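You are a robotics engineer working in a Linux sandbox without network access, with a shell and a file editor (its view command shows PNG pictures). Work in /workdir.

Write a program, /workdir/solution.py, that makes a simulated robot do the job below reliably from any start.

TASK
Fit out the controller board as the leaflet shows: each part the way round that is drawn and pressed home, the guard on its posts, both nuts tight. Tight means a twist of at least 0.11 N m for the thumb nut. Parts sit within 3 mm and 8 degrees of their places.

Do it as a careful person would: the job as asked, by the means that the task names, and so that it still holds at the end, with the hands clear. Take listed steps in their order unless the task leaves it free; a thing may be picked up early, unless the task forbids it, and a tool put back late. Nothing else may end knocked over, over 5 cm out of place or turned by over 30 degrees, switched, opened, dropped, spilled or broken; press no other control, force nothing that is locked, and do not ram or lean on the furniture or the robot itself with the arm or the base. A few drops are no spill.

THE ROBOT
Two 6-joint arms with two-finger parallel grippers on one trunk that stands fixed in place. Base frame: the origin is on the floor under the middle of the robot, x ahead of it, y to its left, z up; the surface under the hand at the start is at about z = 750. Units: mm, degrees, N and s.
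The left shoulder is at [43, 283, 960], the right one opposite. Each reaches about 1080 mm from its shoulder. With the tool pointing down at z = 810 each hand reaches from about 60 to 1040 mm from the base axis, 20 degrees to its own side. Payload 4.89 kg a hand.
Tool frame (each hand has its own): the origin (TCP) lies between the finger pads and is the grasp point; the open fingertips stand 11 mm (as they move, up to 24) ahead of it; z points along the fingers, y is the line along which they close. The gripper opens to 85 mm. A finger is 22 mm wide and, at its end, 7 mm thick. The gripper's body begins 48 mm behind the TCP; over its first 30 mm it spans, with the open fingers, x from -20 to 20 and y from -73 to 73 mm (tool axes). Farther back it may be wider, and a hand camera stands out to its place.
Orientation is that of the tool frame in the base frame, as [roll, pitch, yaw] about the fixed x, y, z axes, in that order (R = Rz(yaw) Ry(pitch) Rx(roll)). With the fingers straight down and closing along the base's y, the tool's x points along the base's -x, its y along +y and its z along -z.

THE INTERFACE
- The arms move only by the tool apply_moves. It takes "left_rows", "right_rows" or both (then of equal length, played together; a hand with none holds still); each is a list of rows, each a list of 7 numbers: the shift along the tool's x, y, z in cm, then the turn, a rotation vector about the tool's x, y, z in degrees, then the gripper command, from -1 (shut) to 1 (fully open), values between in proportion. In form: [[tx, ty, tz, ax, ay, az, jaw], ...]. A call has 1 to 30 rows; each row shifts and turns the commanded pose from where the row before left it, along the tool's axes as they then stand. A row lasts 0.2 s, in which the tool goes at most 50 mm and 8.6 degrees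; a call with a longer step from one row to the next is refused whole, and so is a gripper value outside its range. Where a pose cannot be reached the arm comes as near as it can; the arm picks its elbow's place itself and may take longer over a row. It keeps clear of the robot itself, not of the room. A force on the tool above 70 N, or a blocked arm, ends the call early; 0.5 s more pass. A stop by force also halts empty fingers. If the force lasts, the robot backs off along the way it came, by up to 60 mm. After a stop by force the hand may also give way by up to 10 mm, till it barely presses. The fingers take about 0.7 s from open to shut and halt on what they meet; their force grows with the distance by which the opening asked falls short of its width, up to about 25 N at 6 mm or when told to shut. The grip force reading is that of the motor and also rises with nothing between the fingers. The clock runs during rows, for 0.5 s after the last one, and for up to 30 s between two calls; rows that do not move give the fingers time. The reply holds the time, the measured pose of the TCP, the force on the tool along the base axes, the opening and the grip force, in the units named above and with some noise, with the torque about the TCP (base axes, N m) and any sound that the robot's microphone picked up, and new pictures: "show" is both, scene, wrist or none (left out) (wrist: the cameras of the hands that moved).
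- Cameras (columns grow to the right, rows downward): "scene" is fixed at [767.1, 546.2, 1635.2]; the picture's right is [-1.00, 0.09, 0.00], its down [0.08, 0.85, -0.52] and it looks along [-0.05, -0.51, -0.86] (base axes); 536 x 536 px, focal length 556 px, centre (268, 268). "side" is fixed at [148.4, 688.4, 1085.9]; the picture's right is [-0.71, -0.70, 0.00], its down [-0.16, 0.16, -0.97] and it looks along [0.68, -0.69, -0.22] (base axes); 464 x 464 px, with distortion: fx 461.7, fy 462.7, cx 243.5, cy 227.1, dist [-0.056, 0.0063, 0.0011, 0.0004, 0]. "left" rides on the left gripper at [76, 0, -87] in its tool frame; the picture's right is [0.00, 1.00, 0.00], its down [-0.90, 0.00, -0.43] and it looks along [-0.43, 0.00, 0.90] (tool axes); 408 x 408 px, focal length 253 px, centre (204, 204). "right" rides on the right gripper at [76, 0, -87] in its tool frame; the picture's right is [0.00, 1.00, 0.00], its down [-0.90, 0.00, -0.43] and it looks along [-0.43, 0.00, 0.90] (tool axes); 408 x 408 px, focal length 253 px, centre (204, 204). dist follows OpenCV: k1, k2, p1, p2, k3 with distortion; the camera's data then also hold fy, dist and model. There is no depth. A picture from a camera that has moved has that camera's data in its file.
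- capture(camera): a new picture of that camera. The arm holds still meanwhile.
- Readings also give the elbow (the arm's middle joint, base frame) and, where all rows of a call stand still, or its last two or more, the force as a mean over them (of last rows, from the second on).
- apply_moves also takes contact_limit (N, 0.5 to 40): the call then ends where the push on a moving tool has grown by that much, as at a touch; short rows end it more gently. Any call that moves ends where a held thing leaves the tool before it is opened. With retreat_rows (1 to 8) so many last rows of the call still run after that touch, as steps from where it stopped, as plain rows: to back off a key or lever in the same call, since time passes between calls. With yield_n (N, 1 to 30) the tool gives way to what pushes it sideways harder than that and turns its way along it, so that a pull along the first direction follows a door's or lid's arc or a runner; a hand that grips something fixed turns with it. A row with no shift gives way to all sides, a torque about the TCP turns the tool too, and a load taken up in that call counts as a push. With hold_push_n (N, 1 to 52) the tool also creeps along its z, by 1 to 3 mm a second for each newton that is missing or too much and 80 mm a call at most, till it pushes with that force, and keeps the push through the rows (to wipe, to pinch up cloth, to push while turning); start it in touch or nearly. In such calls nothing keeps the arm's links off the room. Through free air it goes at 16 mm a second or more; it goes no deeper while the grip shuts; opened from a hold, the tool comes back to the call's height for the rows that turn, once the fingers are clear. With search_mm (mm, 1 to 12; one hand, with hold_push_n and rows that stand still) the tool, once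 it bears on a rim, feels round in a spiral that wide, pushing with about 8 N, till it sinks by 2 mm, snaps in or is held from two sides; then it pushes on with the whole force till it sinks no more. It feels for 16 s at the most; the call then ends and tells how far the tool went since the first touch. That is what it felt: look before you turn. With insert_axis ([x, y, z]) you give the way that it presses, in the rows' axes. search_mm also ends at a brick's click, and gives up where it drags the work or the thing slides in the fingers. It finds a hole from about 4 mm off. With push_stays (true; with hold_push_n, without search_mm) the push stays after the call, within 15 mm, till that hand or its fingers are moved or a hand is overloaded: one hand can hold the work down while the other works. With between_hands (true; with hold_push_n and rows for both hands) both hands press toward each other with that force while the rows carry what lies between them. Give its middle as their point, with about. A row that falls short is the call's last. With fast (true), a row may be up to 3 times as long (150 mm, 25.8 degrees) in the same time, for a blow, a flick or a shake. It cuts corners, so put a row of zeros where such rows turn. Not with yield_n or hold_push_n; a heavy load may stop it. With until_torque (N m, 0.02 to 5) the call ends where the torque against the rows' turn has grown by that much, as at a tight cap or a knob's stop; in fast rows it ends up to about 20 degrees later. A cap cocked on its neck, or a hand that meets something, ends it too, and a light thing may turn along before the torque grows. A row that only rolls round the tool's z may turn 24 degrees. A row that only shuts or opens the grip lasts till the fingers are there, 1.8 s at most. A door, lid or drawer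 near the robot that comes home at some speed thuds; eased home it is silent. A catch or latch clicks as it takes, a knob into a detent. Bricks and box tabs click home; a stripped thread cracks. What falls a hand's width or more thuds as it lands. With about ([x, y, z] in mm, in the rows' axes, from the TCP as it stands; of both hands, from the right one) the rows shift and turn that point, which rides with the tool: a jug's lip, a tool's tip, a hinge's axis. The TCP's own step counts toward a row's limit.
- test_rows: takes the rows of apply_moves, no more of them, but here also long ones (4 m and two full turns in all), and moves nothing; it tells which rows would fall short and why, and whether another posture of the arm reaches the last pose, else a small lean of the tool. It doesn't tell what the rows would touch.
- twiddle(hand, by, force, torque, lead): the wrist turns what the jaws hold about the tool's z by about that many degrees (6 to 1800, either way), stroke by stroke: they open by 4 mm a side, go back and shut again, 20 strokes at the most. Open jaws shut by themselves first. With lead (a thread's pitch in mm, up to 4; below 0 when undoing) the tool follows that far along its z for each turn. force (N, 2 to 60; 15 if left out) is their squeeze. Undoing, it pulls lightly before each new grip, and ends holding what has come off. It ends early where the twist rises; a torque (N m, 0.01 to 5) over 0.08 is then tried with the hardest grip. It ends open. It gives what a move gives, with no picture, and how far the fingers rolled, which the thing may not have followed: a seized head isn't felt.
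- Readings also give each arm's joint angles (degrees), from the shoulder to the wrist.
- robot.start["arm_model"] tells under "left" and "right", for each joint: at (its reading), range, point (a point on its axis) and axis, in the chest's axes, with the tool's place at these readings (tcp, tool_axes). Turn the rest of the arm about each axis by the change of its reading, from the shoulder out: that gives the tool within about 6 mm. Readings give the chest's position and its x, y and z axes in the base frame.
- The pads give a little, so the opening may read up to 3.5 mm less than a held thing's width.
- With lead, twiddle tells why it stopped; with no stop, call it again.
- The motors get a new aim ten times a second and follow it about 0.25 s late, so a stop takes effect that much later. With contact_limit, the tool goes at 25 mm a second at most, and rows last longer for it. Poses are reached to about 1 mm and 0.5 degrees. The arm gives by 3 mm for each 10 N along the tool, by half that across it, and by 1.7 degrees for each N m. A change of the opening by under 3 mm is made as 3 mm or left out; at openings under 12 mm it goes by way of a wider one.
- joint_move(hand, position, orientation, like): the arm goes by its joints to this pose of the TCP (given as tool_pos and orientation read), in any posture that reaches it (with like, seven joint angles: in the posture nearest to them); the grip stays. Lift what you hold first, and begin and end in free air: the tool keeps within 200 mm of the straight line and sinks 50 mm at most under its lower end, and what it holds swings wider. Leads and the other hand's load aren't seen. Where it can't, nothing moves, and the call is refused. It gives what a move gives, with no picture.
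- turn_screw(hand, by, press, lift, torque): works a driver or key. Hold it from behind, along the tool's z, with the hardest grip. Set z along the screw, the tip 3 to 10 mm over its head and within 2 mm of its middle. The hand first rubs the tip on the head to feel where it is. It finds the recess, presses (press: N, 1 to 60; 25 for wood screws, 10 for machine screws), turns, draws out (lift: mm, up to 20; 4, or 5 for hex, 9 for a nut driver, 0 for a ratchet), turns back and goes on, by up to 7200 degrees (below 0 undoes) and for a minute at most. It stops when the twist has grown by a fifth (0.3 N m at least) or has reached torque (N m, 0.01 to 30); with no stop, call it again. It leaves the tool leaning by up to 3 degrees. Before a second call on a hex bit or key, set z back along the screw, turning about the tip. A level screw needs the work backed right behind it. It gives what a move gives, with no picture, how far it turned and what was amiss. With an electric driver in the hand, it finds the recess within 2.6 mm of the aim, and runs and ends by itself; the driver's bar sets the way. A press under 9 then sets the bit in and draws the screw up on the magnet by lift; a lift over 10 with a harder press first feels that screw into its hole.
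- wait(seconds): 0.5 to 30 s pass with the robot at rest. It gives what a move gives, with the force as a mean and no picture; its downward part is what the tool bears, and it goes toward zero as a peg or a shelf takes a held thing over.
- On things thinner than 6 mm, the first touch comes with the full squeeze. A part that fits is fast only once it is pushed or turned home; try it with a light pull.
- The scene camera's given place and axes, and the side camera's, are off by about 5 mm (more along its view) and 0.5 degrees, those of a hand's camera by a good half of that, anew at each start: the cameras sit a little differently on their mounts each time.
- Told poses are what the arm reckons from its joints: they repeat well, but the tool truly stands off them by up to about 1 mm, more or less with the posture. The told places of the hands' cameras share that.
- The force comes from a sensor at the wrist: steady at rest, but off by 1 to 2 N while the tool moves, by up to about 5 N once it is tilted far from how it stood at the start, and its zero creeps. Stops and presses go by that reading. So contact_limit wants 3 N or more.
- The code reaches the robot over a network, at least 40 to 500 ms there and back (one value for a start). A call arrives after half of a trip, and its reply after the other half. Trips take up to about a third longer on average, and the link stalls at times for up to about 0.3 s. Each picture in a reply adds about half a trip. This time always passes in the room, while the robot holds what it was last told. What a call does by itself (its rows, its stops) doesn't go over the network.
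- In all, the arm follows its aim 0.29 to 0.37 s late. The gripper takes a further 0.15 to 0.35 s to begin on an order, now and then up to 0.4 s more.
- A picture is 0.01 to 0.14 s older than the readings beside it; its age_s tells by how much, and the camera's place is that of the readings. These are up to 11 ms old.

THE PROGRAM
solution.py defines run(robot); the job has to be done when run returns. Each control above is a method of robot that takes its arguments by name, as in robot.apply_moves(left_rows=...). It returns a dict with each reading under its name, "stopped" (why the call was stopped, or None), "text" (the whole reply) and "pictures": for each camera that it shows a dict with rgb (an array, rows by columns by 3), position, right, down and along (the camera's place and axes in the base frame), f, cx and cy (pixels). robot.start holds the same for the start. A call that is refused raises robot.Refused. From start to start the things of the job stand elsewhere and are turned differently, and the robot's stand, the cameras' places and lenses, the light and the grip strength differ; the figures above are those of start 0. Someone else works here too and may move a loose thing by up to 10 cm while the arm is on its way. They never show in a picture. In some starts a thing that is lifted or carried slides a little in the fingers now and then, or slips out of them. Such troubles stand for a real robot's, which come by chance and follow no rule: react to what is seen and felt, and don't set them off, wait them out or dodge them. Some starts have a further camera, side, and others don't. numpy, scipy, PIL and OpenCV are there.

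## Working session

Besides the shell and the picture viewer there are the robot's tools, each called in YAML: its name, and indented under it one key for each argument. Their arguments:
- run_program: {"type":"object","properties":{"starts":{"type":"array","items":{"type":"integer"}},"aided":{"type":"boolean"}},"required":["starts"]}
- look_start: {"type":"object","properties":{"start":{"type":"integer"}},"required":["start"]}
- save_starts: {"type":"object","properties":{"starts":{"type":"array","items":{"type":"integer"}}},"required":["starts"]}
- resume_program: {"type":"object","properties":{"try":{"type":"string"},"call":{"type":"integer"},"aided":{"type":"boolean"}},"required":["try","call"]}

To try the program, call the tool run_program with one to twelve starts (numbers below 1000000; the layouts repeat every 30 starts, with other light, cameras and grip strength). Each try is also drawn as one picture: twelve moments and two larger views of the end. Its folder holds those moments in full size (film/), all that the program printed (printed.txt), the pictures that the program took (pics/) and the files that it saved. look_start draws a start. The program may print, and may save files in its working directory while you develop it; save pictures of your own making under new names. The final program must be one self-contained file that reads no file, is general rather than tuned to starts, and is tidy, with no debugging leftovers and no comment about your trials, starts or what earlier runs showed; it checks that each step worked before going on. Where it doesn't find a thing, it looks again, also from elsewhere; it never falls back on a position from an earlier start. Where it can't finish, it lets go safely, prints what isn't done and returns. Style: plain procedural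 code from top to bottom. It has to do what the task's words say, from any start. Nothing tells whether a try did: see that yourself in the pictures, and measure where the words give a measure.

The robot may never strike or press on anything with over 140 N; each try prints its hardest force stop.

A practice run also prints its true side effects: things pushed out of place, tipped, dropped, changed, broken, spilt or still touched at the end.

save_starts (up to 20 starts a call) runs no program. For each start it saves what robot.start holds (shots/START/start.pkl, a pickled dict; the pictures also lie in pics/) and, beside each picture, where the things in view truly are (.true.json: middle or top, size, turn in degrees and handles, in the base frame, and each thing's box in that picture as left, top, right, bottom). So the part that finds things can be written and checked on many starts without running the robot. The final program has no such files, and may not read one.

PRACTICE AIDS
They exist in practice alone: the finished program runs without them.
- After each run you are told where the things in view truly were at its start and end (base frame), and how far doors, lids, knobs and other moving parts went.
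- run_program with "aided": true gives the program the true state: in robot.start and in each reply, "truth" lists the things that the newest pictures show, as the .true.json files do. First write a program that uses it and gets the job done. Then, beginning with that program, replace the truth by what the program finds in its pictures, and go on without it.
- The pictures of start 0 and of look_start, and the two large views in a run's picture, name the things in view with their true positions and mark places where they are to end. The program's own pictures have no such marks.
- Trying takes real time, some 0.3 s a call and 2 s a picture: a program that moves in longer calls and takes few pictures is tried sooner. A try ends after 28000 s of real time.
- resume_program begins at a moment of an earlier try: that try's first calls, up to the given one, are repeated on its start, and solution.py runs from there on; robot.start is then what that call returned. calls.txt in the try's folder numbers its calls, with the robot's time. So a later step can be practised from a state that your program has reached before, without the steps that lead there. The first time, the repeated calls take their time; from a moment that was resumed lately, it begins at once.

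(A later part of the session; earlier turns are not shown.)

View /workdir/runs/012_start0/film.png

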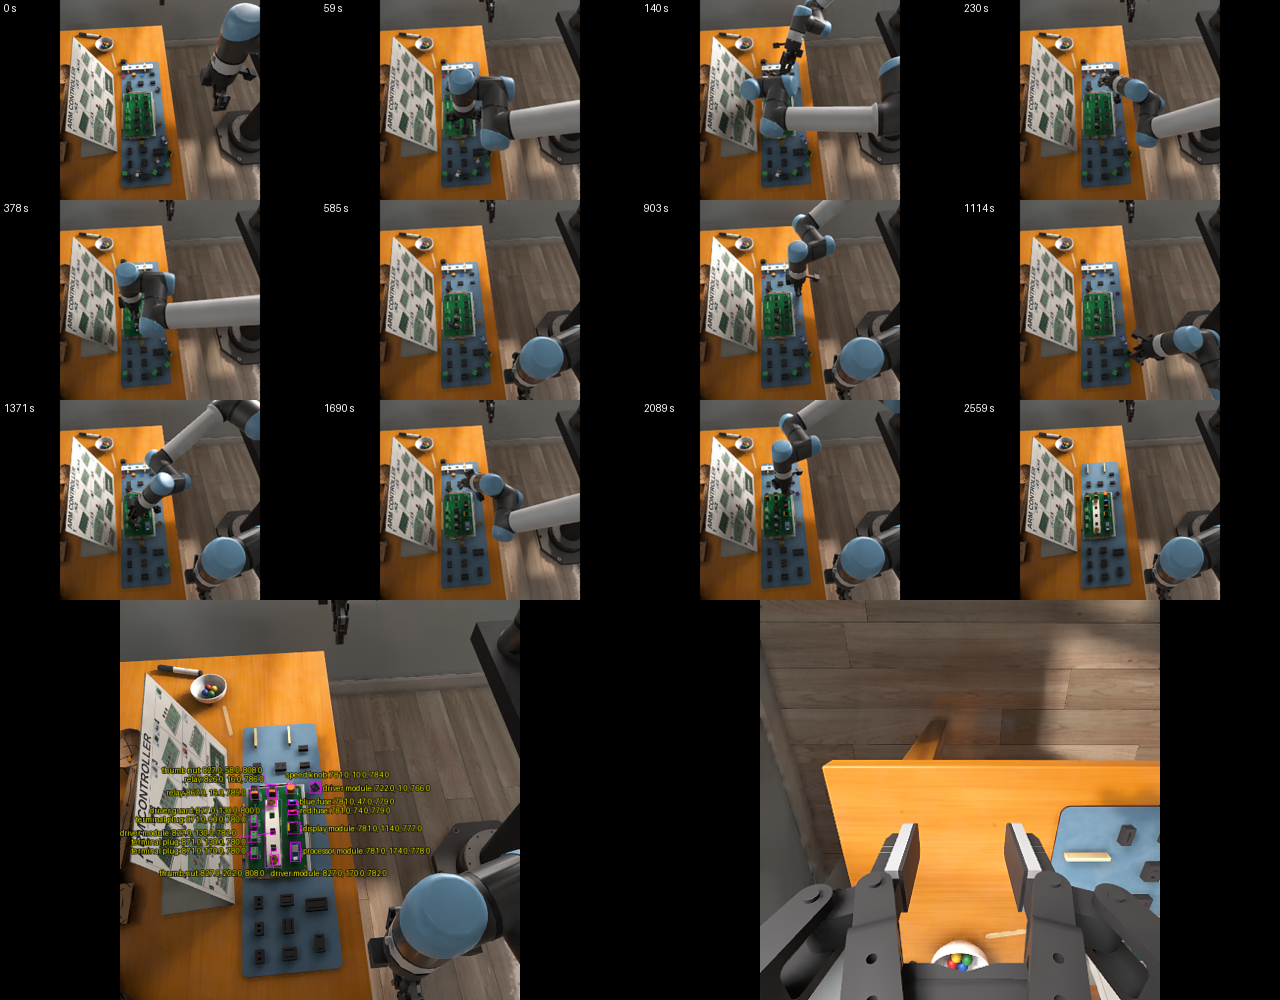

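```bash
cd /workdir; grep -v "kit \[" runs/012_start0/log.txt | sed 's/; the commanded pose.*//; s/stopped in row//' | cut -c1-210 | tail -n +171 | grep -v "closed in\|lifted\|given"
```

```text
 1106.9 inspect display left [701.11 301.54 759.97] moved [ 0.47  0.46 -0.07] 1.1 tilt 30.9 score 1.09 0.36 ('display module', [701.0, 302.0, 760.0], 57.0, 30)
 1106.9 plan display left 19.7 10 [ 0.  0. -1.] [0.1  0.   4.38] 21.9
 1113.9 glance display [ 0.02 -0.1   0.02] 0.0 score 1.25 0.39
 1123.1 shut 20.0 19.7 25.0 [-1.8, -0.7, 3.4]
 1130.9 glance display [0.47 0.11 0.32] 0.5 score 0.91 0.41
 1136.0 homed [0.26 0.23 7.99] [-0.08 -0.04  0.1 ]
 1138.4 lowered True [ 0.66 -0.37  5.09] [-2.0, -0.4, 1.7]
 1138.4       >> apply_moves the left tool went since the first touch: [-1.1, -0.5, -4.6] | heard: snap |  4 (left hand): it sank and bears again, or is held from two sides
 1147.1 searched [-0.64 -0.47  0.49] [-0.6, -0.7, -0.1]  4 (left hand): it sank and bears again, or is held from two sides
 1149.7 pushed True [-0.54 -0.37 -0.01] [-1.2, 0.2, 0.9]
 1154.3 glance display [ 0.35 -0.39  0.19] 0.1 score 0.73 0.33
 1154.3 SEATED display 1 ('display module', [781.0, 113.0, 777.0], -90.0, 1) wanted [781.18 113.58 777.1 ]
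 1154.3 ===== processor call 365
 1161.5 inspect processor left [715.04 240.7  761.04] moved [0.8  0.11 0.46] 2.0 tilt 0.0 score 1.26 0.28 ('processor module', [715.0, 241.0, 761.0], -64.0, 0)
 1161.5 plan processor left 19.0 10 [ 0. -0. -1.] [ 0.   -0.   -0.49] 19.0
 1167.8 glance processor [ 0.14 -0.47  0.07] 0.0 score 1.17 0.26
 1176.8 shut 19.2 19.0 25.1 [-1.5, 0.2, 0.0]
 1181.6 glance processor [-0.28 -0.05 -0.21] 0.6 score 1.01 0.33
 1183.6 homed [0.14 0.39 8.11] [-0.12  0.19  0.09]
 1185.7 lowered True [-0.26 -0.01  5.21] [-0.7, -0.9, 0.5]
 1185.7       >> apply_moves the left tool went since the first touch: [0.7, 0.4, -2.0] |  4 (left hand): it sank and bears again, or is held from two sides
 1193.9 searched [0.64 0.39 3.11] [-0.8, -0.1, 1.0]  4 (left hand): it sank and bears again, or is held from two sides
 1193.9       >> apply_moves heard: snap |  8 (left hand): the force on the tool changed by as much as was asked
 1196.1 pushed True [0.44 0.09 1.21] [-1.7, -1.0, -2.4]
 1200.9 glance processor [-0.65 -0.18 -0.36] 0.3 score 1.15 0.28
 1200.9 SEATED processor 1 ('processor module', [781.0, 173.0, 778.0], -90.0, 1) wanted [780.51 173.07 776.93]
 1200.9 ===== plug call 382
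 1211.1 inspect plug left [767.52 371.89 760.12] moved [0.81 0.59 0.57] 0.5 tilt 90.0 score 1.01 0.36 ('terminal plug', [768.0, 372.0, 760.0], -121.0, 90)
 1211.1 plan plug left 20.0 10 [-0.87  0.   -0.5 ] [ 4.48  0.   -5.73] 12.7
 1219.5 glance plug [0.22 0.05 0.1 ] 0.0 score 0.77 0.34
 1228.3 shut 20.0 20.0 22.9 [-1.8, -0.2, 0.7]
 1242.5 other hand sees [-0.8   0.1  -0.87] [ 0.26  0.7  -0.41] score 0.9 0.37
 1242.5 take 20.0 [ 0.5   0.   -0.87] [1.1  0.   9.95] 13.4
 1253.2 shut 20.0 20.0 22.9 [1.2, -4.5, 2.4]
 1264.2 glance plug [-0.12  0.17 -0.07] 0.0 score 0.86 0.34
 1269.4 homed [0.39 0.55 8.65] [ 0.   -0.18 -0.02]
 1271.6 lowered True [0.29 0.45 6.35] [1.4, -1.8, 1.8]
 1271.6       >> apply_moves the right tool went since the first touch: [0.4, 0.6, -2.6] |  4 (right hand): it sank and bears again, or is held from two sides
 1286.9 searched [0.69 0.75 3.35] [0.6, -3.8, 2.9]  4 (right hand): it sank and bears again, or is held from two sides
 1289.3 pushed True [0.29 1.05 2.95] [0.5, -2.8, 2.6]
 1294.1       >> apply_moves heard: snap
 1298.3 pressed -2.4 [-7.6, -6.3, 22.2]
 1301.7 glance plug [-0.23  0.91 -0.07] 0.0 score 0.63 0.37
 1301.7 SEATED plug 1 ('terminal plug', [871.0, 170.0, 780.0], -90.0, 0) wanted [870.9  169.32 780.06]
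 1301.7 ===== plug call 416
 1313.7 inspect plug left [883.24 370.3  760.04] moved [0.8  0.47 0.04] 0.2 tilt 90.0 score 0.93 0.31 ('terminal plug', [884.0, 371.0, 760.0], -6.0, 90)
 1313.7 plan plug left 23.0 10 [-0.87 -0.5   0.  ] [ 0.78 -6.48  4.5 ] 14.1
 1322.0 glance plug [0.18 0.15 0.1 ] 0.0 score 0.87 0.36
 1330.8 shut 22.8 23.0 23.0 [-2.6, -0.7, 0.4]
 1344.1 other hand sees [-0.17  0.43 -0.84] [ 1.56  0.69 -0.97] score 0.96 0.4
 1344.1 take 20.0 [ 0.5   0.   -0.87] [-5.81  0.    1.92] 16.9
 1354.0 shut 20.0 20.0 25.3 [1.5, -5.6, 3.2]
 1364.0 glance plug [0.35 0.19 0.25] 0.0 score 0.78 0.28
 1366.1 homed [0.36 0.04 8.99] [-0.17  0.13 -0.07]
 1368.3 lowered True [ 0.46 -0.06  5.69] [-0.5, -3.0, 3.3]
 1368.3       >> apply_moves heard: snap |  13 (right hand): the force on the tool changed by as much as was asked
 1371.5 pushed True [ 0.36  0.04 -0.51] [-1.7, -2.2, 3.4]
 1376.2 glance plug [ 0.4  -0.26  0.23] 0.0 score 0.59 0.26
 1376.2 SEATED plug 1 ('terminal plug', [871.0, 130.0, 780.0], -90.0, 0) wanted [870.58 130.07 780.66]
 1376.2 ===== plug call 445
 1387.3 inspect plug left [711.44 345.94 760.11] moved [ 0.44 -0.05  0.4 ] 2.6 tilt 90.0 score 0.97 0.35 ('terminal plug', [711.0, 346.0, 760.0], -155.0, 90)
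 1387.3 plan plug left 20.0 6.5 [-1.  0. -0.] [-0.03  0.   -4.15] 11.0
 1394.3 glance plug [ 0.   -0.03 -0.  ] 0.0 score 0.94 0.35
 1403.2 shut 20.0 20.0 22.8 [-1.6, -0.2, 0.1]
 1419.2 other hand sees [-0.74  0.05 -0.65] [-0.77 -0.44  0.55] score 0.95 0.43
 1419.2 take 20.0 [ 0.26  0.   -0.97] [-0.55  0.    9.89] 11.0
 1430.2 shut 20.0 20.0 23.0 [1.5, -4.3, 2.7]
 1441.6 glance plug [-0.08  0.08 -0.05] 0.2 score 0.82 0.4
 1443.8 homed [0.23 0.13 9.99] [-0.11 -0.14 -0.18]
 1446.1 lowered True [0.13 0.03 5.99] [0.1, -1.5, 3.2]
 1446.1       >> apply_moves the right tool went since the first touch: [0.8, 0.5, -2.5] |  4 (right hand): it sank and bears again, or is held from two sides
 1454.7 searched [0.83 0.43 3.29] [0.2, -1.2, 1.9]  4 (right hand): it sank and bears again, or is held from two sides
 1457.0 pushed True [0.83 0.43 2.99] [0.3, -1.2, 1.1]
 1462.0       >> apply_moves heard: snap
 1466.4 pressed -1.93 [-7.1, -3.8, 25.9]
 1469.6 glance plug [-0.49  0.09 -0.25] 0.0 score 0.58 0.38
 1469.6 SEATED plug 1 ('terminal plug', [871.0, 90.0, 780.0], -90.0, 0) wanted [870.93  90.06 780.4 ]
 1469.6 ===== red fuse call 478
 1481.2 inspect red fuse right [ 887.61 -123.59  756.64] moved [ 0.43  0.13 -0.04] 5.2 tilt 90.0 score 1.0 0.33 ('red fuse', [888.0, -123.0, 757.0], 27.0, 90)
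 1481.2 STAGING red fuse right True 23.0 10 18.5
 1495.5 glance red fuse [0.04 0.21 0.02] 0.0 score 1.01 0.39
 1505.3 shut 22.4 23.0 21.7 [-0.2, -1.7, 1.0]
 1515.9 put down [721.38 -38.76 756.87] [ 0.05  0.88 -0.09]
 1531.7 inspect red fuse right [721.35 -38.28 756.81] moved [-0.03  0.45  0.07] 1.0 tilt 90.0 score 0.98 0.33 ('red fuse', [721.0, -38.0, 757.0], -5.0, 90)
 1531.7 plan red fuse left 19.0 10 [ 0. -1.  0.] [ 0.   -1.74 -5.95] 12.7
 1546.2 glance red fuse [ 0.11 -0.24  0.05] 0.0 score 1.11 0.42
 1555.0 shut 19.2 19.0 21.0 [-1.5, -0.7, 0.3]
 1571.5 other hand sees [-2.07 -0.01 -0.05] [-0.13 -0.07 -6.12] score 0.76 0.35
 1571.5 take 5.5 [ 0.  0. -1.] [-0.    0.    7.68] 9.8
 1582.0 shut 5.6 5.5 23.0 [0.8, -3.5, 2.6]
 1592.2 glance red fuse [-0.58  0.12 -0.37] 0.0 score 0.41 0.24
 1595.9 homed [0.12 0.34 8.99] [-0.3  -0.3   0.31]
 1598.2 lowered True [0.62 0.24 4.79] [-0.2, -1.0, 2.4]
 1598.2       >> apply_moves heard: snap |  11 (right hand): the force on the tool changed by as much as was asked
 1601.2 pushed True [ 0.42  0.24 -1.11] [-0.2, -0.7, 2.8]
 1606.0 glance red fuse [-0.06  0.07 -0.03] 0.0 score 0.6 0.26
 1606.0 SEATED red fuse 1 ('red fuse', [781.0, 74.0, 779.0], 90.0, 1) wanted [781.04  73.78 778.48]
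 1606.0 ===== blue fuse call 523
 1613.2 inspect blue fuse right [ 796.44 -124.81  757.18] moved [0.1  0.22 0.24] 0.5 tilt 90.0 score 1.11 0.35 ('blue fuse', [796.0, -125.0, 757.0], 19.0, 90)
 1613.2 plan blue fuse right 19.0 3.5 [ 0. -1.  0.] [ 0.   -1.74 -5.95] 15.9
 1621.7 glance blue fuse [0.03 0.1  0.02] 0.0 score 1.28 0.47
 1630.8 shut 18.8 19.0 20.2 [0.0, 0.0, 1.1]
 1649.2 other hand sees [-0.14 -0.16 -0.36] [ 0.42  0.   -0.22] score 0.71 0.38
 1649.2 take 5.5 [ 0.  0. -1.] [-0.    0.    6.98] 8.1
 1659.6 shut 5.6 5.5 23.0 [-2.5, -0.4, 1.6]
 1672.0 glance blue fuse [0.01 5.34 0.03] 0.0 score 0.11 0.07
 1684.5 other hand sees [0.08 0.01 0.07] [ 0.12  1.19 -2.11] score 0.65 0.34
 1694.0 glance blue fuse [-0.05  5.26 -0.01] 0.0 score 0.09 0.04
 1696.1 homed [ 0.19 -0.04  9.56] [-0.3  -0.01  0.38]
 1698.0 lowered True [ 0.49 -0.04  7.66] [-0.4, -0.4, 0.3]
 1698.0       >> apply_moves the left tool went since the first touch: [1.3, 2.0, -1.5] |  4 (left hand): it sank and bears again, or is held from two sides
 1705.7 searched [1.49 1.96 5.96] [0.4, -0.8, 0.6]  4 (left hand): it sank and bears again, or is held from two sides
 1719.3 other hand sees [ 0.38 -0.49  1.4 ] [ 6.76  1.15 -0.45] score 0.69 0.34
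 1729.2 glance blue fuse [-0.16  4.86 -0.08] 0.0 score 0.09 0.06
 1734.4 homed [0.23 0.45 9.16] [-0.1   0.03  0.21]
 1736.5 lowered True [0.33 0.05 6.46] [-1.2, -0.3, 2.2]
 1736.5       >> apply_moves the left tool went since the first touch: [-0.8, 1.0, -3.5] |  4 (left hand): it sank and bears again, or is held from two sides
 1747.2 searched [-0.67  1.25  3.06] [-1.3, -0.7, -0.2]  4 (left hand): it sank and bears again, or is held from two sides
 1747.2       >> apply_moves heard: snap |  11 (left hand): the force on the tool changed by as much as was asked
 1750.2 pushed True [-0.57  0.65 -0.44] [-1.7, -0.6, 1.1]
 1755.0 glance blue fuse [-0.18 -0.5  -0.1 ] 0.0 score 0.7 0.3
 1755.0 SEATED blue fuse 1 ('blue fuse', [781.0, 47.0, 779.0], 90.0, 3) wanted [781.18  46.75 778.82]
 1755.0 ===== relay call 570
 1766.9 inspect relay right [ 889.45 -229.87  759.38] moved [-1.01 -2.47  0.77] 2.9 tilt 90.9 score 0.93 0.32 ('relay', [889.0, -230.0, 760.0], 87.0, 90)
 1766.9 plan relay right 22.6 10 [-1.  0. -0.] [-0.9  0.   0.3] 7.2
 1780.4 glance relay [0.2  0.23 0.12] 0.0 score 1.02 0.36
 1790.2 shut 22.8 22.6 24.6 [0.0, -0.7, 4.1]
 1803.8 other hand sees [ 3.89  0.94 -2.85] [0.29 7.02 0.91] score 0.55 0.22
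 1820.5 other hand sees [-4.29  0.35  1.85] [-0.84 -6.85  1.92] score 0.55 0.26
 1837.7 other hand sees [ 0.55 -0.3   0.02] [ 0.57 -0.71  0.85] score 0.61 0.29
 1837.7 take 22.6 [ 0.  0. -1.] [-0.    0.   15.95] 6.2
 1850.5 shut 22.8 22.6 24.9 [-2.2, 0.6, 1.5]
 1862.5 glance relay [ 0.05 -0.26  0.04] 0.4 score 0.62 0.32
 1864.5 homed [ 0.27  0.01 10.11] [0.12 0.05 0.  ]
 1866.6 lowered True [ 0.57 -0.39  6.21] [-1.4, 0.8, 1.0]
 1869.1 pushed True [ 0.37 -0.59  3.61] [-0.3, 0.3, 0.2]
 1874.2       >> apply_moves heard: snap |  17 (left hand): the force on the tool changed by as much as was asked
 1878.3 pressed 0.93 [-2.8, 0.0, 4.3]
 1881.5 glance relay [ 0.14 -0.14  0.07] 0.1 score 0.38 0.25
 1881.5 SEATED relay 1 ('relay', [868.0, 16.0, 785.0], -90.0, 0) wanted [867.54  16.02 785.44]
 1881.5 ===== relay call 614
 1893.5 inspect relay right [865.12 -43.61 761.1 ] moved [ 0.03 -0.12 -0.65] 1.3 tilt 90.0 score 0.91 0.27 ('relay', [865.0, -44.0, 762.0], -127.0, 90)
 1893.5 plan relay right 35.0 6.5 [-0.71  0.71  0.  ] [4.21 9.94 9.5 ] 19.9
 1901.7 glance relay [0.1  0.11 0.06] 0.0 score 0.98 0.29
 1910.9 shut 34.4 35.0 21.3 [0.5, -4.6, 2.8]
 1913.1       >> apply_moves  6 (right hand): the held thing left the tool
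 1916.6 SETBACK relay the right hand was stopped:  6 (right hand): the held thing left the tool
 1950.8 surveyed [('guard', [817.0, -173.0, 769.0], 1.01), ('knob', [837.0, -129.0, 762.0], 1.15), ('nut', [810.0, 245.0, 760.0], 1.11), ('nut', [724.0, 157.0, 760.0], 1.05), ('relay', [812.0, -51.0, 770.0], 0.
 1970.6 inspect relay right [811.51 -50.53 769.35] moved [-0.28  0.23  0.13] 1.3 tilt 131.3 score 1.01 0.36 ('relay', [812.0, -51.0, 770.0], -139.0, 130)
 1970.6 plan relay right 22.6 10 [-0.71  0.    0.71] [-0.33  0.    4.15] 6.4
 1984.4 glance relay [-0.22 -0.18 -0.1 ] 0.0 score 0.91 0.31
 1992.8 shut 23.2 22.6 24.4 [-0.1, -0.2, 1.6]
 2007.8 other hand sees [ 0.07 -0.34 -0.61] [-0.42  1.23  0.91] score 0.31 0.26
 2007.8 take 22.6 [ 0.  0. -1.] [-0.    0.   15.95] 5.5
 2019.7 shut 23.2 22.6 24.2 [-1.9, -0.1, 2.8]
 2030.3 glance relay [ 0.38 -0.41  0.25] 0.4 score 0.6 0.29
 2032.5 homed [ 0.24 -0.39 10.02] [ 0.12  0.34 -0.1 ]
 2034.7 lowered True [ 0.64 -0.69  6.42] [-1.6, -0.1, 0.8]
 2037.2 pushed True [ 0.54 -0.79  4.32] [-0.9, 0.2, 0.5]
 2042.6       >> apply_moves heard: snap |  18 (left hand): the force on the tool changed by as much as was asked
 2046.9 pressed 0.93 [-2.7, 0.6, 4.7]
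 2050.3 glance relay [ 0.2  -0.27  0.1 ] 0.0 score 0.49 0.26
 2050.3 SEATED relay 1 ('relay', [827.0, 16.0, 786.0], -90.0, 1) wanted [826.83  15.77 785.34]
 2050.3 ===== knob call 670
 2061.1 inspect knob right [ 837.04 -128.62  761.78] moved [ 0.52  0.39 -0.33] 0.0 tilt 0.0 score 1.05 0.32 ('speed knob', [837.0, -129.0, 762.0], 117.0, 0)
 2061.1 plan knob right 19.6 10 [ 0.  0. -1.] [0.   0.   3.49] 11.3
 2066.7 glance knob [-0.06 -0.28 -0.03] 0.0 score 1.06 0.32
 2075.7 shut 20.0 19.6 24.8 [-0.5, -0.4, 1.3]
 2081.1 glance knob [-0.34  0.25 -0.24] 0.1 score 0.99 0.28
 2083.2 homed [-0.08  0.16 12.15] [0.08 0.05 0.12]
 2086.6 lowered False [0.42 0.36 0.45] [-1.6, -0.9, 6.9]
 2086.6       >> apply_moves heard: snap
 2089.4 pushed False [ 0.62  0.36 -2.45] [-1.6, -2.1, 17.4]
 2095.5 glance knob [0.16 0.19 0.09] 0.0 score 0.98 0.3
 2095.5 SEATED knob 1 ('speed knob', [782.0, 9.0, 784.0], -167.0, 0) wanted [781.97   9.75 784.11]
 2095.5 ===== guard call 688
 2102.7 inspect guard right [ 817.34 -173.12  768.13] moved [-0.03  0.01  0.07] 1.7 tilt 0.0 score 0.94 0.35 ('driver guard', [817.0, -173.0, 768.0], 0.0, 0)
 2102.7 plan guard right 30.0 10 [ 0.   -0.26 -0.97] [ 0.   -1.77 -4.6 ] 14.4
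 2109.1 glance guard [0.06 0.04 0.01] 0.0 score 1.09 0.39
 2117.8 shut 30.0 30.0 22.8 [0.2, -1.1, 1.2]
 2124.6 glance guard [-0.04  0.05 -0.06] 0.3 score 1.05 0.34
 2130.0 homed [ 0.55  0.36 13.56] [-0.21  0.01  0.34]
 2133.6 lowered True [0.05 0.06 0.06] [0.6, -1.2, 2.0]
 2137.9 glance guard [-0.02 -0.07 -0.05] 0.1 score 1.0 0.35
 2137.9 SEATED guard 0 ('driver guard', [828.0, 130.0, 800.0], 91.0, 0) wanted [827.58 130.07 799.98]
 2137.9 ===== nut call 705
 2148.6 inspect nut left [809.98 245.41 759.86] moved [-0.2   0.83  0.26] 5.3 tilt 0.0 score 0.99 0.32 ('thumb nut', [810.0, 245.0, 760.0], -47.0, 0)
 2148.6 plan nut left 19.4 10 [ 0.  0. -1.] [0.  0.  3.3] 12.9
 2156.9 glance nut [-0.15  0.02 -0.08] 0.0 score 0.98 0.31
 2166.0 shut 19.6 19.4 24.6 [-2.0, 0.0, 0.7]
 2172.2 glance nut [ 0.16 -0.05  0.12] 0.1 score 0.94 0.32
 2177.4 homed [ 0.05 -0.42 10.63] [-0.2  -0.2  -0.41]
 2179.4 lowered True [-0.15  0.18  4.53] [-1.4, 0.2, -0.1]
 2242.5 twiddle None | s rolled: 1060.0 | strokes: 7 [-0.75  0.08  2.43] [-2.3, 0.3, 0.7] {'stopped': None, 'time': 2242.5, 'fingers rolled': 1060.0, 'strokes': 7}
 2303.1 twiddle None | s rolled: 900.0 | strokes: 6 [-0.55  0.08  0.63] [-2.0, 0.0, 0.3] {'stopped': None, 'time': 2303.1, 'fingers rolled': 900.0, 'strokes': 6}
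 2303.1       >> twiddle fingers rolled: 203.0 | strokes: 4 | stopped: the twist at the wrist rose to the torque asked for
 2337.2 twiddle the twist at the wrist rose to the torque asked for | s rolled: 203.0 | strokes: 4 | stopped: the twist at the wrist rose to the torque asked for [-0.25  0.28  0.43] [-2.2, -0.2, 0.7] {'stopped'
 2342.0 glance nut [ 0.5  -0.    0.28] 0.0 score 0.92 0.31
 2342.0 SEATED nut 0 ('thumb nut', [827.0, 202.0, 808.0], 6.0, 0) wanted [827.05 201.58 808.12]
 2342.0 ===== nut call 726
 2350.3 inspect nut left [724.58 156.81 759.63] moved [0.17 0.39 0.09] 0.0 tilt 0.0 score 1.07 0.38 ('thumb nut', [725.0, 157.0, 760.0], -15.0, 0)
 2350.3 plan nut left 19.4 10 [ 0.  0. -1.] [0.  0.  3.3] 12.5
 2358.1 glance nut [-0.06 -0.21 -0.03] 0.0 score 1.06 0.37
 2367.5 shut 20.0 19.4 25.0 [-1.9, -0.1, 1.3]
 2372.5 glance nut [-0.08 -0.04 -0.05] 0.1 score 1.02 0.36
 2378.1 homed [-0.54  0.59 10.94] [ 0.03 -0.15 -0.12]
 2380.3 lowered True [-0.54 -0.01  4.34] [-1.7, -1.0, 1.5]
 2444.2 twiddle None | s rolled: 1040.0 | strokes: 7 [-0.84 -0.61  2.54] [-2.3, 0.2, 0.9] {'stopped': None, 'time': 2444.2, 'fingers rolled': 1040.0, 'strokes': 7}
 2505.2 twiddle None | s rolled: 900.0 | strokes: 6 [-0.44 -0.21  0.14] [-2.4, 0.8, 1.2] {'stopped': None, 'time': 2505.2, 'fingers rolled': 900.0, 'strokes': 6}
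 2505.2       >> twiddle fingers rolled: 240.0 | strokes: 5 | stopped: the twist at the wrist rose to the torque asked for
 2550.2 twiddle the twist at the wrist rose to the torque asked for | s rolled: 240.0 | strokes: 5 | stopped: the twist at the wrist rose to the torque asked for [-1.04  0.19 -0.36] [-2.0, 0.1, 1.1] {'stopped':
 2555.2 glance nut [0.4  0.92 0.24] 0.0 score 1.05 0.41
 2555.2 SEATED nut 0 ('thumb nut', [827.0, 58.0, 808.0], -62.0, 0) wanted [827.75  57.57 808.08]
```

```bash
cd /workdir; awk '$2>250 && $2<390' runs/012_start0/moves.txt | sed 's/; the commanded pose.*//' | cut -c1-330
```

```text
82 250.2 cpu 0.0 apply_m left 1  [774.0, -37.6, 845.9] [161.4, 49.6, 95.9] [-0.7, -0.3, 1.6] 29.2 
83 252.4 cpu 0.0 apply_m left 7  [755.9, -6.3, 873.3] [161.4, 49.6, 95.9] [-1.0, -0.2, 1.4] 29.2 
84 255.8 cpu 0.0 apply_m left 13  [629.8, 450.0, 948.6] [-179.8, 0.0, 179.9] [-0.1, -0.7, -0.5] 29.2 
85 261.8 cpu 0.1 apply_m right 26 {'show': 'wrist'} [821.2, 127.7, 821.7] [179.8, 15.0, 179.9] [-0.9, -1.3, -0.3] 10.4 
86 263.9 cpu 0.4 apply_m right 4  [823.4, 128.5, 817.9] [179.8, 15.0, 179.9] [-0.6, -1.5, 0.3] 10.4 
87 266.4 cpu 0.0 apply_m right 11 {'contact_limit': 7} [823.7, 128.2, 814.9] [179.8, 15.0, 179.9] [-0.1, -1.7, 2.3] 10.4 stopped in row 9 (right hand): the force on the tool changed by as much as was asked
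88 276.6 cpu 0.0 apply_m right 4 {'hold_push_n': 9, 'search_mm': 3, 'insert_axis': [0.25881904510252074, -0.0033717103525369983, 0.9659199415383855]} [827.6, 128.4, 810.8] [-179.9, 15.0, -179.6] [1.4, -0.6, -0.3] 10.0 the right tool went since the first touch: [3.9, 0.2, -3.7] | stopped in row 4 (right hand): it sank and bears a
89 279.5 cpu 0.0 apply_m right 11 {'contact_limit': 16} [827.4, 128.5, 810.1] [-179.8, 15.2, -179.6] [0.5, -1.5, 0.0] 10.4 stopped in row 11 (right hand): the force on the tool changed by as much as was asked
90 280.9 cpu 0.0 apply_m right 1  [827.4, 128.5, 810.2] [-179.8, 15.2, -179.6] [-0.3, -1.5, -0.2] 18.4 
91 282.8 cpu 0.0 apply_m right 5  [820.2, 128.2, 839.0] [-179.8, 15.2, -179.6] [-0.3, -1.5, -0.2] 18.4 
92 284.2 cpu 0.1 apply_m right 3  [824.7, 126.3, 829.5] [174.3, 8.2, 179.7] [-0.6, -1.6, 0.2] 0.0 
93 288.1 cpu 0.0 apply_m right 17 {'contact_limit': 32} [826.8, 125.8, 820.0] [173.8, 8.5, 179.5] [-0.8, -0.9, 3.1] 0.0 stopped in row 16 (right hand): the force on the tool changed by as much as was asked
94 289.6 cpu 0.0 apply_m right 4  [825.9, 126.0, 848.5] [173.8, 8.0, 179.5] [-0.7, -1.2, -0.5] 0.0 
95 293.1 cpu 0.0 apply_m right 13  [630.0, -348.9, 951.0] [179.9, 0.0, -179.9] [-0.4, 0.2, 0.6] 0.0 
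96 296.5 cpu 0.0 apply_m right 13 {'show': 'wrist'} [666.4, 34.6, 794.5] [-179.8, -0.2, -90.0] [-0.6, -0.5, 0.1] 84.8 
97 298.2 cpu 0.1 apply_m right 4 {'show': 'wrist'} [756.9, 29.4, 814.2] [-167.5, 7.4, -89.3] [-1.0, -1.8, -0.3] 84.8 
98 299.8 cpu 0.1 apply_m right 3 {'show': 'wrist'} [715.9, -39.7, 807.9] [-179.7, 0.4, -90.1] [-0.7, 0.2, 0.3] 84.8 
99 309.3 cpu 7.0 apply_m right 8 {'show': 'wrist'} [707.3, -34.4, 811.4] [-178.8, 4.5, -145.3] [-0.4, -0.9, 0.7] 31.2 
100 311.1 cpu 0.4 apply_m right 3  [708.4, -34.9, 802.6] [-178.8, 4.4, -145.2] [-0.5, -0.2, 0.6] 31.2 
101 314.9 cpu 0.0 apply_m right 15 {'contact_limit': 5} [708.7, -33.4, 781.6] [-179.2, 4.7, -145.3] [-0.8, -0.6, 0.3] 31.2 
102 316.5 cpu 0.0 apply_m right 2  [708.8, -33.4, 781.9] [-179.5, 4.4, -145.3] [-0.7, -0.7, 0.6] 20.8 
103 317.7 cpu 0.0 apply_m right 2  [708.8, -33.4, 781.9] [-179.5, 4.4, -145.3] [-0.9, -0.5, 0.5] 20.8 
104 319.9 cpu 0.0 apply_m right 7  [708.9, -33.0, 806.1] [-179.5, 4.4, -145.3] [-0.6, -1.0, 0.3] 20.8 
105 325.4 cpu 1.5 apply_m right 16  [785.0, 238.7, 816.1] [-179.6, 52.6, -89.8] [0.4, -3.2, 2.3] 20.8 
106 327.8 cpu 0.0 apply_m left 8 {'show': 'wrist'} [819.5, 331.2, 829.0] [-127.4, 0.0, -179.9] [-1.2, 0.5, 2.0] 85.2 
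107 329.6 cpu 0.1 apply_m left 3 {'show': 'wrist'} [841.2, 267.4, 871.7] [-127.6, 0.0, 180.0] [-0.7, -0.1, 1.8] 85.2 
108 331.2 cpu 0.1 apply_m left 3 {'show': 'wrist'} [775.8, 295.8, 836.0] [-127.5, 0.0, 180.0] [-0.6, -0.1, 1.9] 85.2 
109 334.8 cpu 1.7 apply_m left 2  [786.5, 307.9, 839.4] [-124.3, 0.2, 179.9] [-0.8, -0.3, 2.1] 19.6 
110 336.1 cpu 0.0 apply_m left 3  [786.4, 302.8, 836.5] [-124.3, 0.2, 179.9] [-1.0, 0.9, 2.0] 19.6 
111 339.9 cpu 0.0 apply_m left 15 {'contact_limit': 5} [786.6, 286.3, 824.7] [-123.8, 0.2, 179.9] [-1.2, 0.7, 2.2] 19.6 
112 341.3 cpu 0.0 apply_m left 3 {'contact_limit': 5} [786.4, 285.1, 823.7] [-123.8, 0.2, 179.9] [-1.1, 0.4, 2.4] 19.6 
113 342.9 cpu 0.0 apply_m left 2  [786.6, 284.6, 823.5] [-123.8, 0.2, 179.9] [-0.7, 0.7, 1.1] 10.0 
114 344.9 cpu 0.0 apply_m left 2  [786.6, 284.6, 823.3] [-123.8, 0.2, 179.9] [-0.7, 0.5, 1.7] 10.0 
115 346.7 cpu 0.0 apply_m right 1  [784.7, 238.7, 816.4] [-179.6, 52.6, -89.8] [0.3, -3.9, 2.9] 29.2 
116 348.9 cpu 0.0 apply_m right 7  [785.1, 202.6, 843.1] [-179.6, 52.6, -89.8] [0.1, -3.3, 2.6] 29.2 
117 352.7 cpu 0.0 apply_m right 15  [631.7, -349.8, 951.8] [179.9, 0.1, -179.9] [-0.2, 0.0, 0.3] 29.2 
118 356.1 cpu 0.0 apply_m left 13 {'show': 'wrist'} [827.3, 128.3, 829.1] [180.0, 0.5, 179.7] [-1.7, -0.4, 10.5] 10.0 
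119 358.4 cpu 0.3 apply_m left 5  [828.5, 127.9, 826.3] [179.8, 0.0, 179.8] [-6.6, 1.6, 27.2] 10.0 
120 360.2 cpu 0.0 apply_m left 5  [827.8, 127.8, 825.5] [179.9, 0.3, 179.7] [-9.0, 0.8, 39.8] 10.0 
121 361.0 cpu 0.0 apply_m left 11 {'contact_limit': 7} [828.9, 127.8, 826.0] [180.0, 0.0, 179.7] [-1.3, -1.9, 4.1] 10.0 stopped in row 1 (left hand): the force on the tool changed by as much as was asked
122 378.0 cpu 0.0 apply_m left 4 {'hold_push_n': 9, 'search_mm': 3, 'insert_axis': [-0.0, -1.2246467991473535e-16, 1.0]} [829.7, 128.7, 826.3] [-179.5, -0.3, -178.7] [-2.6, -3.6, 8.9] 10.0 the left tool went since the first touch: [1.1, 0.7, 0.3]
123 379.2 cpu 0.0 apply_m left 2  [828.6, 128.7, 825.9] [179.8, 0.1, 179.3] [-1.3, -1.9, 12.6] 10.0 
124 383.1 cpu 0.1 apply_m left 15  [774.6, -41.8, 824.7] [-179.7, 44.6, 120.1] [-1.2, -0.8, 1.5] 10.0 
125 386.1 cpu 0.1 apply_m left 11  [719.1, -0.3, 820.2] [179.8, 0.1, 59.9] [-0.4, -0.6, -0.6] 10.0 
```

```bash
cd /workdir; grep -v "kit \[" runs/012_start2/log.txt | sed 's/; the commanded pose.*//; s/stopped in row//; s/ |  *[0-9]* (.*//' | cut -c1-170 | grep -v "closed in\|lifted\|given\|homed\|shut \|glance\| take \|=====" | awk '{k=$0; sub(/^ *[0-9.]+ /,"",k); print}' | cut -c1-150 | head -150
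```

```text
   21.6 calibrated right [770.01  50.02 754.47] [-2.38 -1.05 -0.4 ] [0.42 0.46 0.39 0.42 0.43 0.38]
   48.1 calibrated left [770.06  49.7  754.39] [ 2.1  -0.66 -3.99] [0.41 0.46 0.4  0.43 0.43 0.42]
   74.4 surveyed [('guard', [765.0, -225.0, 769.0], 0.96), ('processor', [778.0, 381.0, 760.0], 1.34), ('blue fuse', [770.0, -184.0, 757.0], 1.03), ('
  102.5 inspect driver left [645.86 374.94 759.77] moved [0.02 0.05 1.65] 3.6 tilt 103.0 score 0.85 0.27 ('driver module', [646.0, 375.0, 759.0], 156.
  102.5 plan driver left 20.8 10 [0.   0.97 0.26] [ 0.    4.91 -0.83] 7.0
  137.4 other hand sees [ 0.69  0.02 -0.52] [-0.52 -0.07 -2.51] score 0.53 0.23
  168.2 lowered True [0.09 0.14 6.38] [0.2, -0.2, 0.8]
  168.2       >> apply_moves the right tool went since the first touch: [1.0, 0.5, -5.8]
  184.9 searched [1.19 0.54 0.68] [0.1, 0.5, 1.9]  4 (right hand): it sank and bears again, or is held from two sides
  184.9       >> apply_moves heard: snap
  187.4 pushed True [1.29 0.24 0.18] [-0.4, -0.1, -0.1]
  192.1 SEATED driver 1 ('driver module', [777.0, 118.0, 783.0], -90.0, 5) wanted [775.84 117.84 781.66]
  204.0 inspect driver left [851.14 282.8  759.69] moved [5.15 0.85 0.07] 35.0 tilt 117.4 score 0.76 0.24 ('driver module', [851.0, 283.0, 760.0], 3.0
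  204.0 plan driver left 20.8 10 [0.   0.87 0.5 ] [0.   5.73 0.69] 6.9
  238.0 other hand sees [ 0.07  0.26 -0.85] [-2.23  2.08 -0.55] score 0.69 0.37
  269.0 lowered True [ 0.87 -0.19  5.72] [-0.1, 0.0, 0.7]
  269.0       >> apply_moves the right tool went since the first touch: [4.7, -1.5, -5.2]
  282.0 searched [ 5.47 -1.69  0.22] [1.5, -0.3, -0.3]  4 (right hand): it sank and bears again, or is held from two sides
  284.9 pushed True [ 5.67 -0.89 -0.58] [1.3, -0.2, -0.5]
  292.3 pressed 3.5 [-0.2, -0.3, 1.5]
  293.8 SETBACK driver the driver does not go home
  303.8 inspect driver left [665.96 194.13 762.22] moved [-0.32  0.15 -0.27] 1.3 tilt 103.0 score 0.88 0.28 ('driver module', [666.0, 194.0, 761.0], -
  303.8 plan driver right 20.8 10 [0.   0.97 0.26] [ 0.    4.91 -0.83] 6.7
  339.1 other hand sees [-0.33  0.09  0.23] [ 0.12 -2.92 -0.62] score 0.28 0.23
  363.4 lowered True [ 0.5  -0.04 15.57] [-2.1, 1.3, 2.4]
  380.5 searched [-2.5   1.86 13.17] [-10.2, -1.8, 8.5] None , 1.0]]
  385.5 SETBACK driver the left hand fell short
  392.9 put down [670.31 -80.69 765.93] [ 0.65 -0.65 -0.93]
  407.4 inspect driver right [675.08 -73.64 766.14] moved [4.08 6.51 0.39] 0.2 tilt 0.0 score 0.68 0.21 ('driver module', [675.0, -74.0, 766.0], 150.0
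  407.4 plan driver left 10.2 10 [ 0.  0. -1.] [1.   0.   5.15] 10.8
  437.4 lowered True [ 0.63 -0.3   9.33] [0.5, -0.1, 2.8]
  437.4       >> apply_moves the left tool went since the first touch: [-2.3, -0.3, -1.6]
  448.2 searched [-1.77 -0.2   7.03] [-0.5, 0.0, 1.3]  4 (left hand): it sank and bears again, or is held from two sides
  461.3 other hand sees [-0.3   0.88  0.28] [-1.24  0.85 -2.03] score 0.53 0.27
  478.3 lowered True [ 0.66 -0.51  5.82] [0.0, -0.4, 1.3]
  478.3       >> apply_moves the left tool went since the first touch: [1.1, 0.5, -2.2]
  485.6 searched [ 1.46 -0.01  3.22] [0.5, -0.4, -0.4]  4 (left hand): it sank and bears again, or is held from two sides
  487.7 pushed True [ 1.36 -0.01  2.62] [-1.1, 0.8, 2.3]
  492.6       >> apply_moves heard: snap
  496.1 pressed 0.33 [-2.3, -0.4, 2.2]
  499.2 SEATED driver 1 ('driver module', [778.0, 78.0, 781.0], -90.0, 0) wanted [777.06  77.82 781.39]
  524.0 surveyed [('guard', [766.0, -225.0, 769.0], 1.04), ('processor', [783.0, 384.0, 760.0], 1.14), ('blue fuse', [771.0, -184.0, 757.0], 1.07), ('
  551.7 inspect driver left [792.26  99.57 776.9 ] moved [ 0.25 -0.14 -0.89] 2.0 tilt 116.5 score 0.88 0.27 ('driver module', [792.0, 100.0, 777.0], 7
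  551.7 plan driver left 20.8 10 [0.   0.97 0.26] [ 0.    0.6  -4.05] 11.4
  589.2 other hand sees [ 0.61  0.66 -0.55] [-2.31  3.29 -0.14] score 0.66 0.26
  621.3 lowered True [0.28 0.29 7.42] [-0.5, -0.4, 0.7]
  621.3       >> apply_moves the right tool went since the first touch: [-0.2, 1.1, -5.9]
  636.2 searched [0.28 1.29 1.52] [0.4, 0.4, -0.6]  4 (right hand): it sank and bears again, or is held from two sides
  636.2       >> apply_moves heard: snap
  639.0 pushed True [0.48 0.59 0.52] [-1.2, -1.1, 0.0]
  643.5 SEATED driver 1 ('driver module', [778.0, 39.0, 782.0], -90.0, 2) wanted [777.35  38.39 781.73]
  655.1 inspect display left [648.13 290.96 759.39] moved [ 0.66  0.49 -0.12] 0.5 tilt 8.9 score 0.89 0.27 ('display module', [648.0, 291.0, 759.0], -
  655.1 plan display right 27.8 10 [ 0. -0. -1.] [ 0.   -0.   -1.67] 16.5
  689.4 lowered True [-0.07 -0.25  6.16] [0.4, -1.0, -0.6]
  689.4       >> apply_moves the right tool went since the first touch: [-1.4, -1.4, -0.9]
  694.9 searched [-1.57 -1.35  4.96] [-1.0, -1.6, 0.6]  4 (right hand): it sank and bears again, or is held from two sides
  706.2 other hand sees [ 0.78 -0.49  1.41] [-0.65 -1.62 -0.33] score 0.26 0.27
  720.8 lowered True [ 0.36 -0.89  5.9 ] [0.0, -0.6, 1.1]
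  720.8       >> apply_moves the right tool went since the first touch: [-1.6, -0.8, -2.0]
  727.0 searched [-1.24 -1.59  3.9 ] [0.7, 1.1, 0.3]  4 (right hand): it sank and bears again, or is held from two sides
  727.0       >> apply_moves heard: snap
  729.2 pushed True [-1.04 -1.69  0.7 ] [1.0, 0.5, 0.3]
  733.6 SEATED display 1 ('display module', [731.0, 61.0, 777.0], -89.0, 0) wanted [731.54  62.02 777.34]
  744.0 inspect processor left [782.86 384.11 759.4 ] moved [ 0.62 -0.01  0.06] 17.9 tilt 17.8 score 1.35 0.36 ('processor module', [783.0, 384.0, 759
  744.0 plan processor left 19.0 10 [ 0. -0. -1.] [ 0.   -0.   -0.49] 21.1
  770.6 lowered True [0.4  0.29 5.08] [0.3, -0.2, -0.2]
  770.6       >> apply_moves the left tool went since the first touch: [0.5, -0.3, -1.4]
  776.5 searched [ 0.7  -0.21  3.28] [0.1, 0.9, 1.1]  4 (left hand): it sank and bears again, or is held from two sides
  778.8 pushed True [ 0.5  -0.21  1.98] [-0.2, 1.0, 0.9]
  783.1       >> apply_moves heard: snap
  786.4 pressed 0.47 [-2.2, -0.4, 3.1]
  789.8 SEATED processor 1 ('processor module', [731.0, 121.0, 777.0], -90.0, 0) wanted [730.87 121.19 776.75]
  796.8 inspect plug left [699.7  357.33 759.86] moved [1.28 1.33 0.47] 4.2 tilt 90.0 score 0.96 0.33 ('terminal plug', [700.0, 358.0, 760.0], 80.0, 9
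  796.8 plan plug left 20.0 3.5 [-1.  0. -0.] [-0.03  0.   -4.15] 12.9
  830.1 other hand sees [2.1  0.61 0.79] [ 0.21  6.18 -0.4 ] score 0.83 0.47
  860.3 lowered True [-0.02 -0.41  6.13] [-0.7, -1.2, 1.4]
  860.3       >> apply_moves the right tool went since the first touch: [-1.5, 1.3, -4.0]
  876.3 searched [-1.52  0.99  1.63] [0.0, -0.9, -0.2]  4 (right hand): it sank and bears again, or is held from two sides
  876.3       >> apply_moves heard: snap
  879.2 pushed False [-1.22  1.09 -1.77] [-3.0, -2.5, 12.5]
  885.0 SEATED plug 1 ('terminal plug', [820.0, 118.0, 781.0], -90.0, 2) wanted [820.54 117.91 780.61]
  897.0 inspect plug left [864.98 367.59 756.16] moved [ 0.82 -0.14  0.8 ] 0.2 tilt 90.0 score 0.93 0.33 ('terminal plug', [865.0, 368.0, 756.0], -114
  897.0 plan plug left 20.0 10 [-0.87  0.   -0.5 ] [ 1.89  0.   -7.23] 10.0
  929.0 other hand sees [-0.81  0.64 -0.54] [ 0.61  1.87 -0.19] score 1.07 0.45
  957.9 lowered True [-0.03  0.18  6.31] [0.1, -0.7, 0.5]
  957.9       >> apply_moves the right tool went since the first touch: [-0.3, 1.7, -3.5]
  970.1 searched [-0.03  1.58  2.51] [1.0, 0.3, 0.8]  4 (right hand): it sank and bears again, or is held from two sides
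  972.1 pushed True [-0.03  1.78  1.91] [1.1, 0.0, -0.7]
  976.6       >> apply_moves heard: snap
  980.8 pressed -0.05 [-0.3, -0.5, 0.5]
  983.9 SEATED plug 1 ('terminal plug', [821.0, 79.0, 780.0], -90.0, 0) wanted [820.69  78.32 780.62]
  994.2 inspect plug left [646.71 245.5  759.06] moved [-0.86  0.01 -0.13] 1.9 tilt 103.6 score 0.95 0.36 ('terminal plug', [647.0, 246.0, 759.0], -72
  994.2 plan plug left 20.0 10 [-0.97  0.    0.26] [-2.75  0.    0.3 ] 8.0
 1024.4 other hand sees [-1.05 -0.27 -0.12] [-0.71  0.94 -0.23] score 0.88 0.45
 1054.7 lowered True [0.12 0.32 5.39] [0.4, 0.3, 0.5]
 1054.7       >> apply_moves heard: snap
 1058.1 pushed True [-0.08  0.22 -0.51] [-0.2, 0.3, 2.1]
 1063.2 SEATED plug 1 ('terminal plug', [821.0, 39.0, 781.0], 90.0, 1) wanted [821.4   38.75 780.74]
 1063.2 SETBACK red fuse the right hand finds no free way
 1078.1 inspect red fuse right [ 835.74 -190.07  756.88] moved [-0.45 -0.35  0.2 ] 1.1 tilt 90.0 score 1.05 0.35 ('red fuse', [836.0, -190.0, 757.0], 
 1093.6 inspect guard right [ 766.51 -224.86  768.27] moved [ 0.13 -0.15 -0.05] 0.4 tilt 0.0 score 0.92 0.33 ('driver guard', [767.0, -225.0, 768.0], 
 1093.6 STAGING guard right False 30.0 10 4.6
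 1115.8 put down [ 766.66 -224.79  768.23] [-0.63 -0.11 -0.17]
 1129.6 inspect red fuse right [ 835.81 -190.15  757.44] moved [0.31 0.16 0.73] 0.1 tilt 90.0 score 1.01 0.33 ('red fuse', [836.0, -190.0, 757.0], 21.
 1142.3 inspect guard right [ 766.47 -225.01  768.47] moved [-0.11 -0.13 -0.11] 1.4 tilt 0.0 score 0.92 0.33 ('driver guard', [766.0, -225.0, 768.0], 
 1142.3 STAGING guard right False 30.0 10 4.6
 1163.8 put down [ 766.64 -224.79  768.37] [-0.02 -0.31 -0.24]
 1177.6 inspect red fuse right [ 835.93 -190.14  756.89] moved [-0.06  0.02 -0.63] 0.1 tilt 90.0 score 1.0 0.32 ('red fuse', [836.0, -190.0, 757.0], 2
 1192.3 inspect guard right [ 766.5  -225.19  768.4 ] moved [ 0.   -0.17 -0.16] 0.0 tilt 0.0 score 0.93 0.33 ('driver guard', [766.0, -225.0, 768.0], 
 1192.3 STAGING guard right False 30.0 10 4.5
 1214.1 put down [ 766.51 -224.93  768.44] [ 0.19 -0.07  0.09]
 1227.6 inspect red fuse right [ 835.93 -190.14  756.55] moved [-0.01  0.12 -0.23] 0.2 tilt 90.0 score 1.04 0.35 ('red fuse', [836.0, -190.0, 757.0], 
 1241.7 inspect guard right [ 766.55 -225.3   768.37] moved [-0.05 -0.02 -0.16] 0.8 tilt 0.0 score 0.91 0.32 ('driver guard', [767.0, -225.0, 768.0], 
 1241.7 STAGING guard right False 30.0 10 4.5
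 1263.3 put down [ 766.4  -224.99  768.63] [-0.22 -0.41  0.05]
 1277.1 inspect red fuse right [ 835.9  -190.09  756.93] moved [ 0.05 -0.04  0.28] 0.1 tilt 90.0 score 1.03 0.34 ('red fuse', [836.0, -190.0, 757.0], 
 1293.2 inspect guard right [ 766.57 -225.59  768.51] moved [-0.12  0.01  0.09] 1.3 tilt 0.0 score 0.97 0.37 ('driver guard', [767.0, -226.0, 768.0], 
 1293.2 STAGING guard right False 30.0 10 4.6
 1315.2 put down [ 766.74 -224.67  768.61] [0.12 0.27 0.05]
 1329.0 inspect red fuse right [ 835.9  -190.05  757.66] moved [-0.   -0.03  0.48] 0.0 tilt 90.0 score 1.04 0.35 ('red fuse', [836.0, -190.0, 757.0], 
 1341.9 inspect guard right [ 766.76 -224.61  768.41] moved [-0.08 -0.28 -0.18] 0.3 tilt 0.0 score 0.92 0.32 ('driver guard', [767.0, -225.0, 768.0], 
 1341.9 STAGING guard right False 30.0 10 4.6
 1364.4 put down [ 766.64 -224.8   768.46] [-0.12 -0.   -0.13]
 1378.4 inspect red fuse right [ 835.9 -190.1  757.1] moved [ 0.01  0.16 -0.52] 0.1 tilt 90.0 score 1.03 0.34 ('red fuse', [836.0, -190.0, 757.0], 24.
 1393.7 inspect guard right [ 766.49 -224.83  768.43] moved [ 0.   -0.15  0.08] 0.2 tilt 0.0 score 0.97 0.37 ('driver guard', [766.0, -225.0, 768.0], 
 1393.7 STAGING guard right False 30.0 10 4.6
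 1416.1 put down [ 766.72 -224.8   768.54] [-0.23  0.2  -0.04]
 1430.0 inspect red fuse right [ 835.91 -190.1   757.15] moved [-0.02 -0.02  0.18] 0.0 tilt 90.0 score 0.98 0.31 ('red fuse', [836.0, -190.0, 757.0], 
 1446.0 inspect guard right [ 766.44 -224.76  768.31] moved [-0.   -0.37 -0.12] 0.4 tilt 0.0 score 0.96 0.36 ('driver guard', [766.0, -225.0, 768.0], 
 1446.0 STAGING guard right False 30.0 10 4.5
 1468.2 put down [ 766.32 -224.98  768.45] [-0.29 -0.42 -0.02]
 1482.1 inspect red fuse right [ 835.81 -190.11  757.16] moved [ 0.05 -0.13 -0.04] 0.0 tilt 90.0 score 1.01 0.33 ('red fuse', [836.0, -190.0, 757.0], 
 1499.3 inspect guard right [ 766.12 -225.55  768.52] moved [-0.08  0.03  0.04] 1.2 tilt 0.0 score 0.95 0.35 ('driver guard', [766.0, -226.0, 768.0], 
 1499.3 STAGING guard right False 30.0 10 4.6
 1521.2 put down [ 766.53 -224.97  768.35] [ 0.17  0.17 -0.25]
 1524.3 FAILED red fuse
 1532.6 inspect blue fuse right [ 771.28 -183.51  756.96] moved [-0.07 -0.27  0.25] 3.8 tilt 90.0 score 1.15 0.38 ('blue fuse', [771.0, -183.0, 757.0]
 1532.6 plan blue fuse right 19.0 10 [ 0. -1.  0.] [ 0.   -1.24 -5.95] 13.8
 1565.7 other hand sees [ 0.5  -0.58 -0.5 ] [-0.22 -0.47  1.04] score 0.81 0.42
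 1592.7 lowered True [ 0.84 -0.27  5.96] [-1.6, 0.4, 1.5]
 1592.7       >> apply_moves the left tool went since the first touch: [-2.5, 0.6, -0.2]
 1598.4 searched [-1.76  0.33  5.46] [-2.9, 1.1, 2.6]  4 (left hand): it sank and bears again, or is held from two sides
 1598.4       >> apply_moves heard: snap
 1601.8 pushed False [-0.36 -0.27 -0.84] [-3.5, 1.0, 16.9]
 1607.5 SEATED blue fuse 1 ('blue fuse', [732.0, -5.0, 779.0], 90.0, 0) wanted [731.55  -5.16 779.03]
 1619.0 inspect relay right [ 837.36 -265.21  761.75] moved [-0.95 -0.28 -0.44] 1.9 tilt 90.0 score 0.82 0.27 ('relay', [837.0, -266.0, 762.0], -46.0,
 1619.0 plan relay right 22.6 3.5 [-1.  0. -0.] [3.1 0.  6.3] 12.9
 1656.1 other hand sees [-0.37 -0.96  0.03] [-0.23 -0.75 -1.1 ] score 0.55 0.27
 1684.3 lowered True [-0.38 -0.46  6.9 ] [-0.8, -0.4, 1.1]
 1684.3       >> apply_moves the left tool went since the first touch: [0.3, 0.1, -5.4]
```

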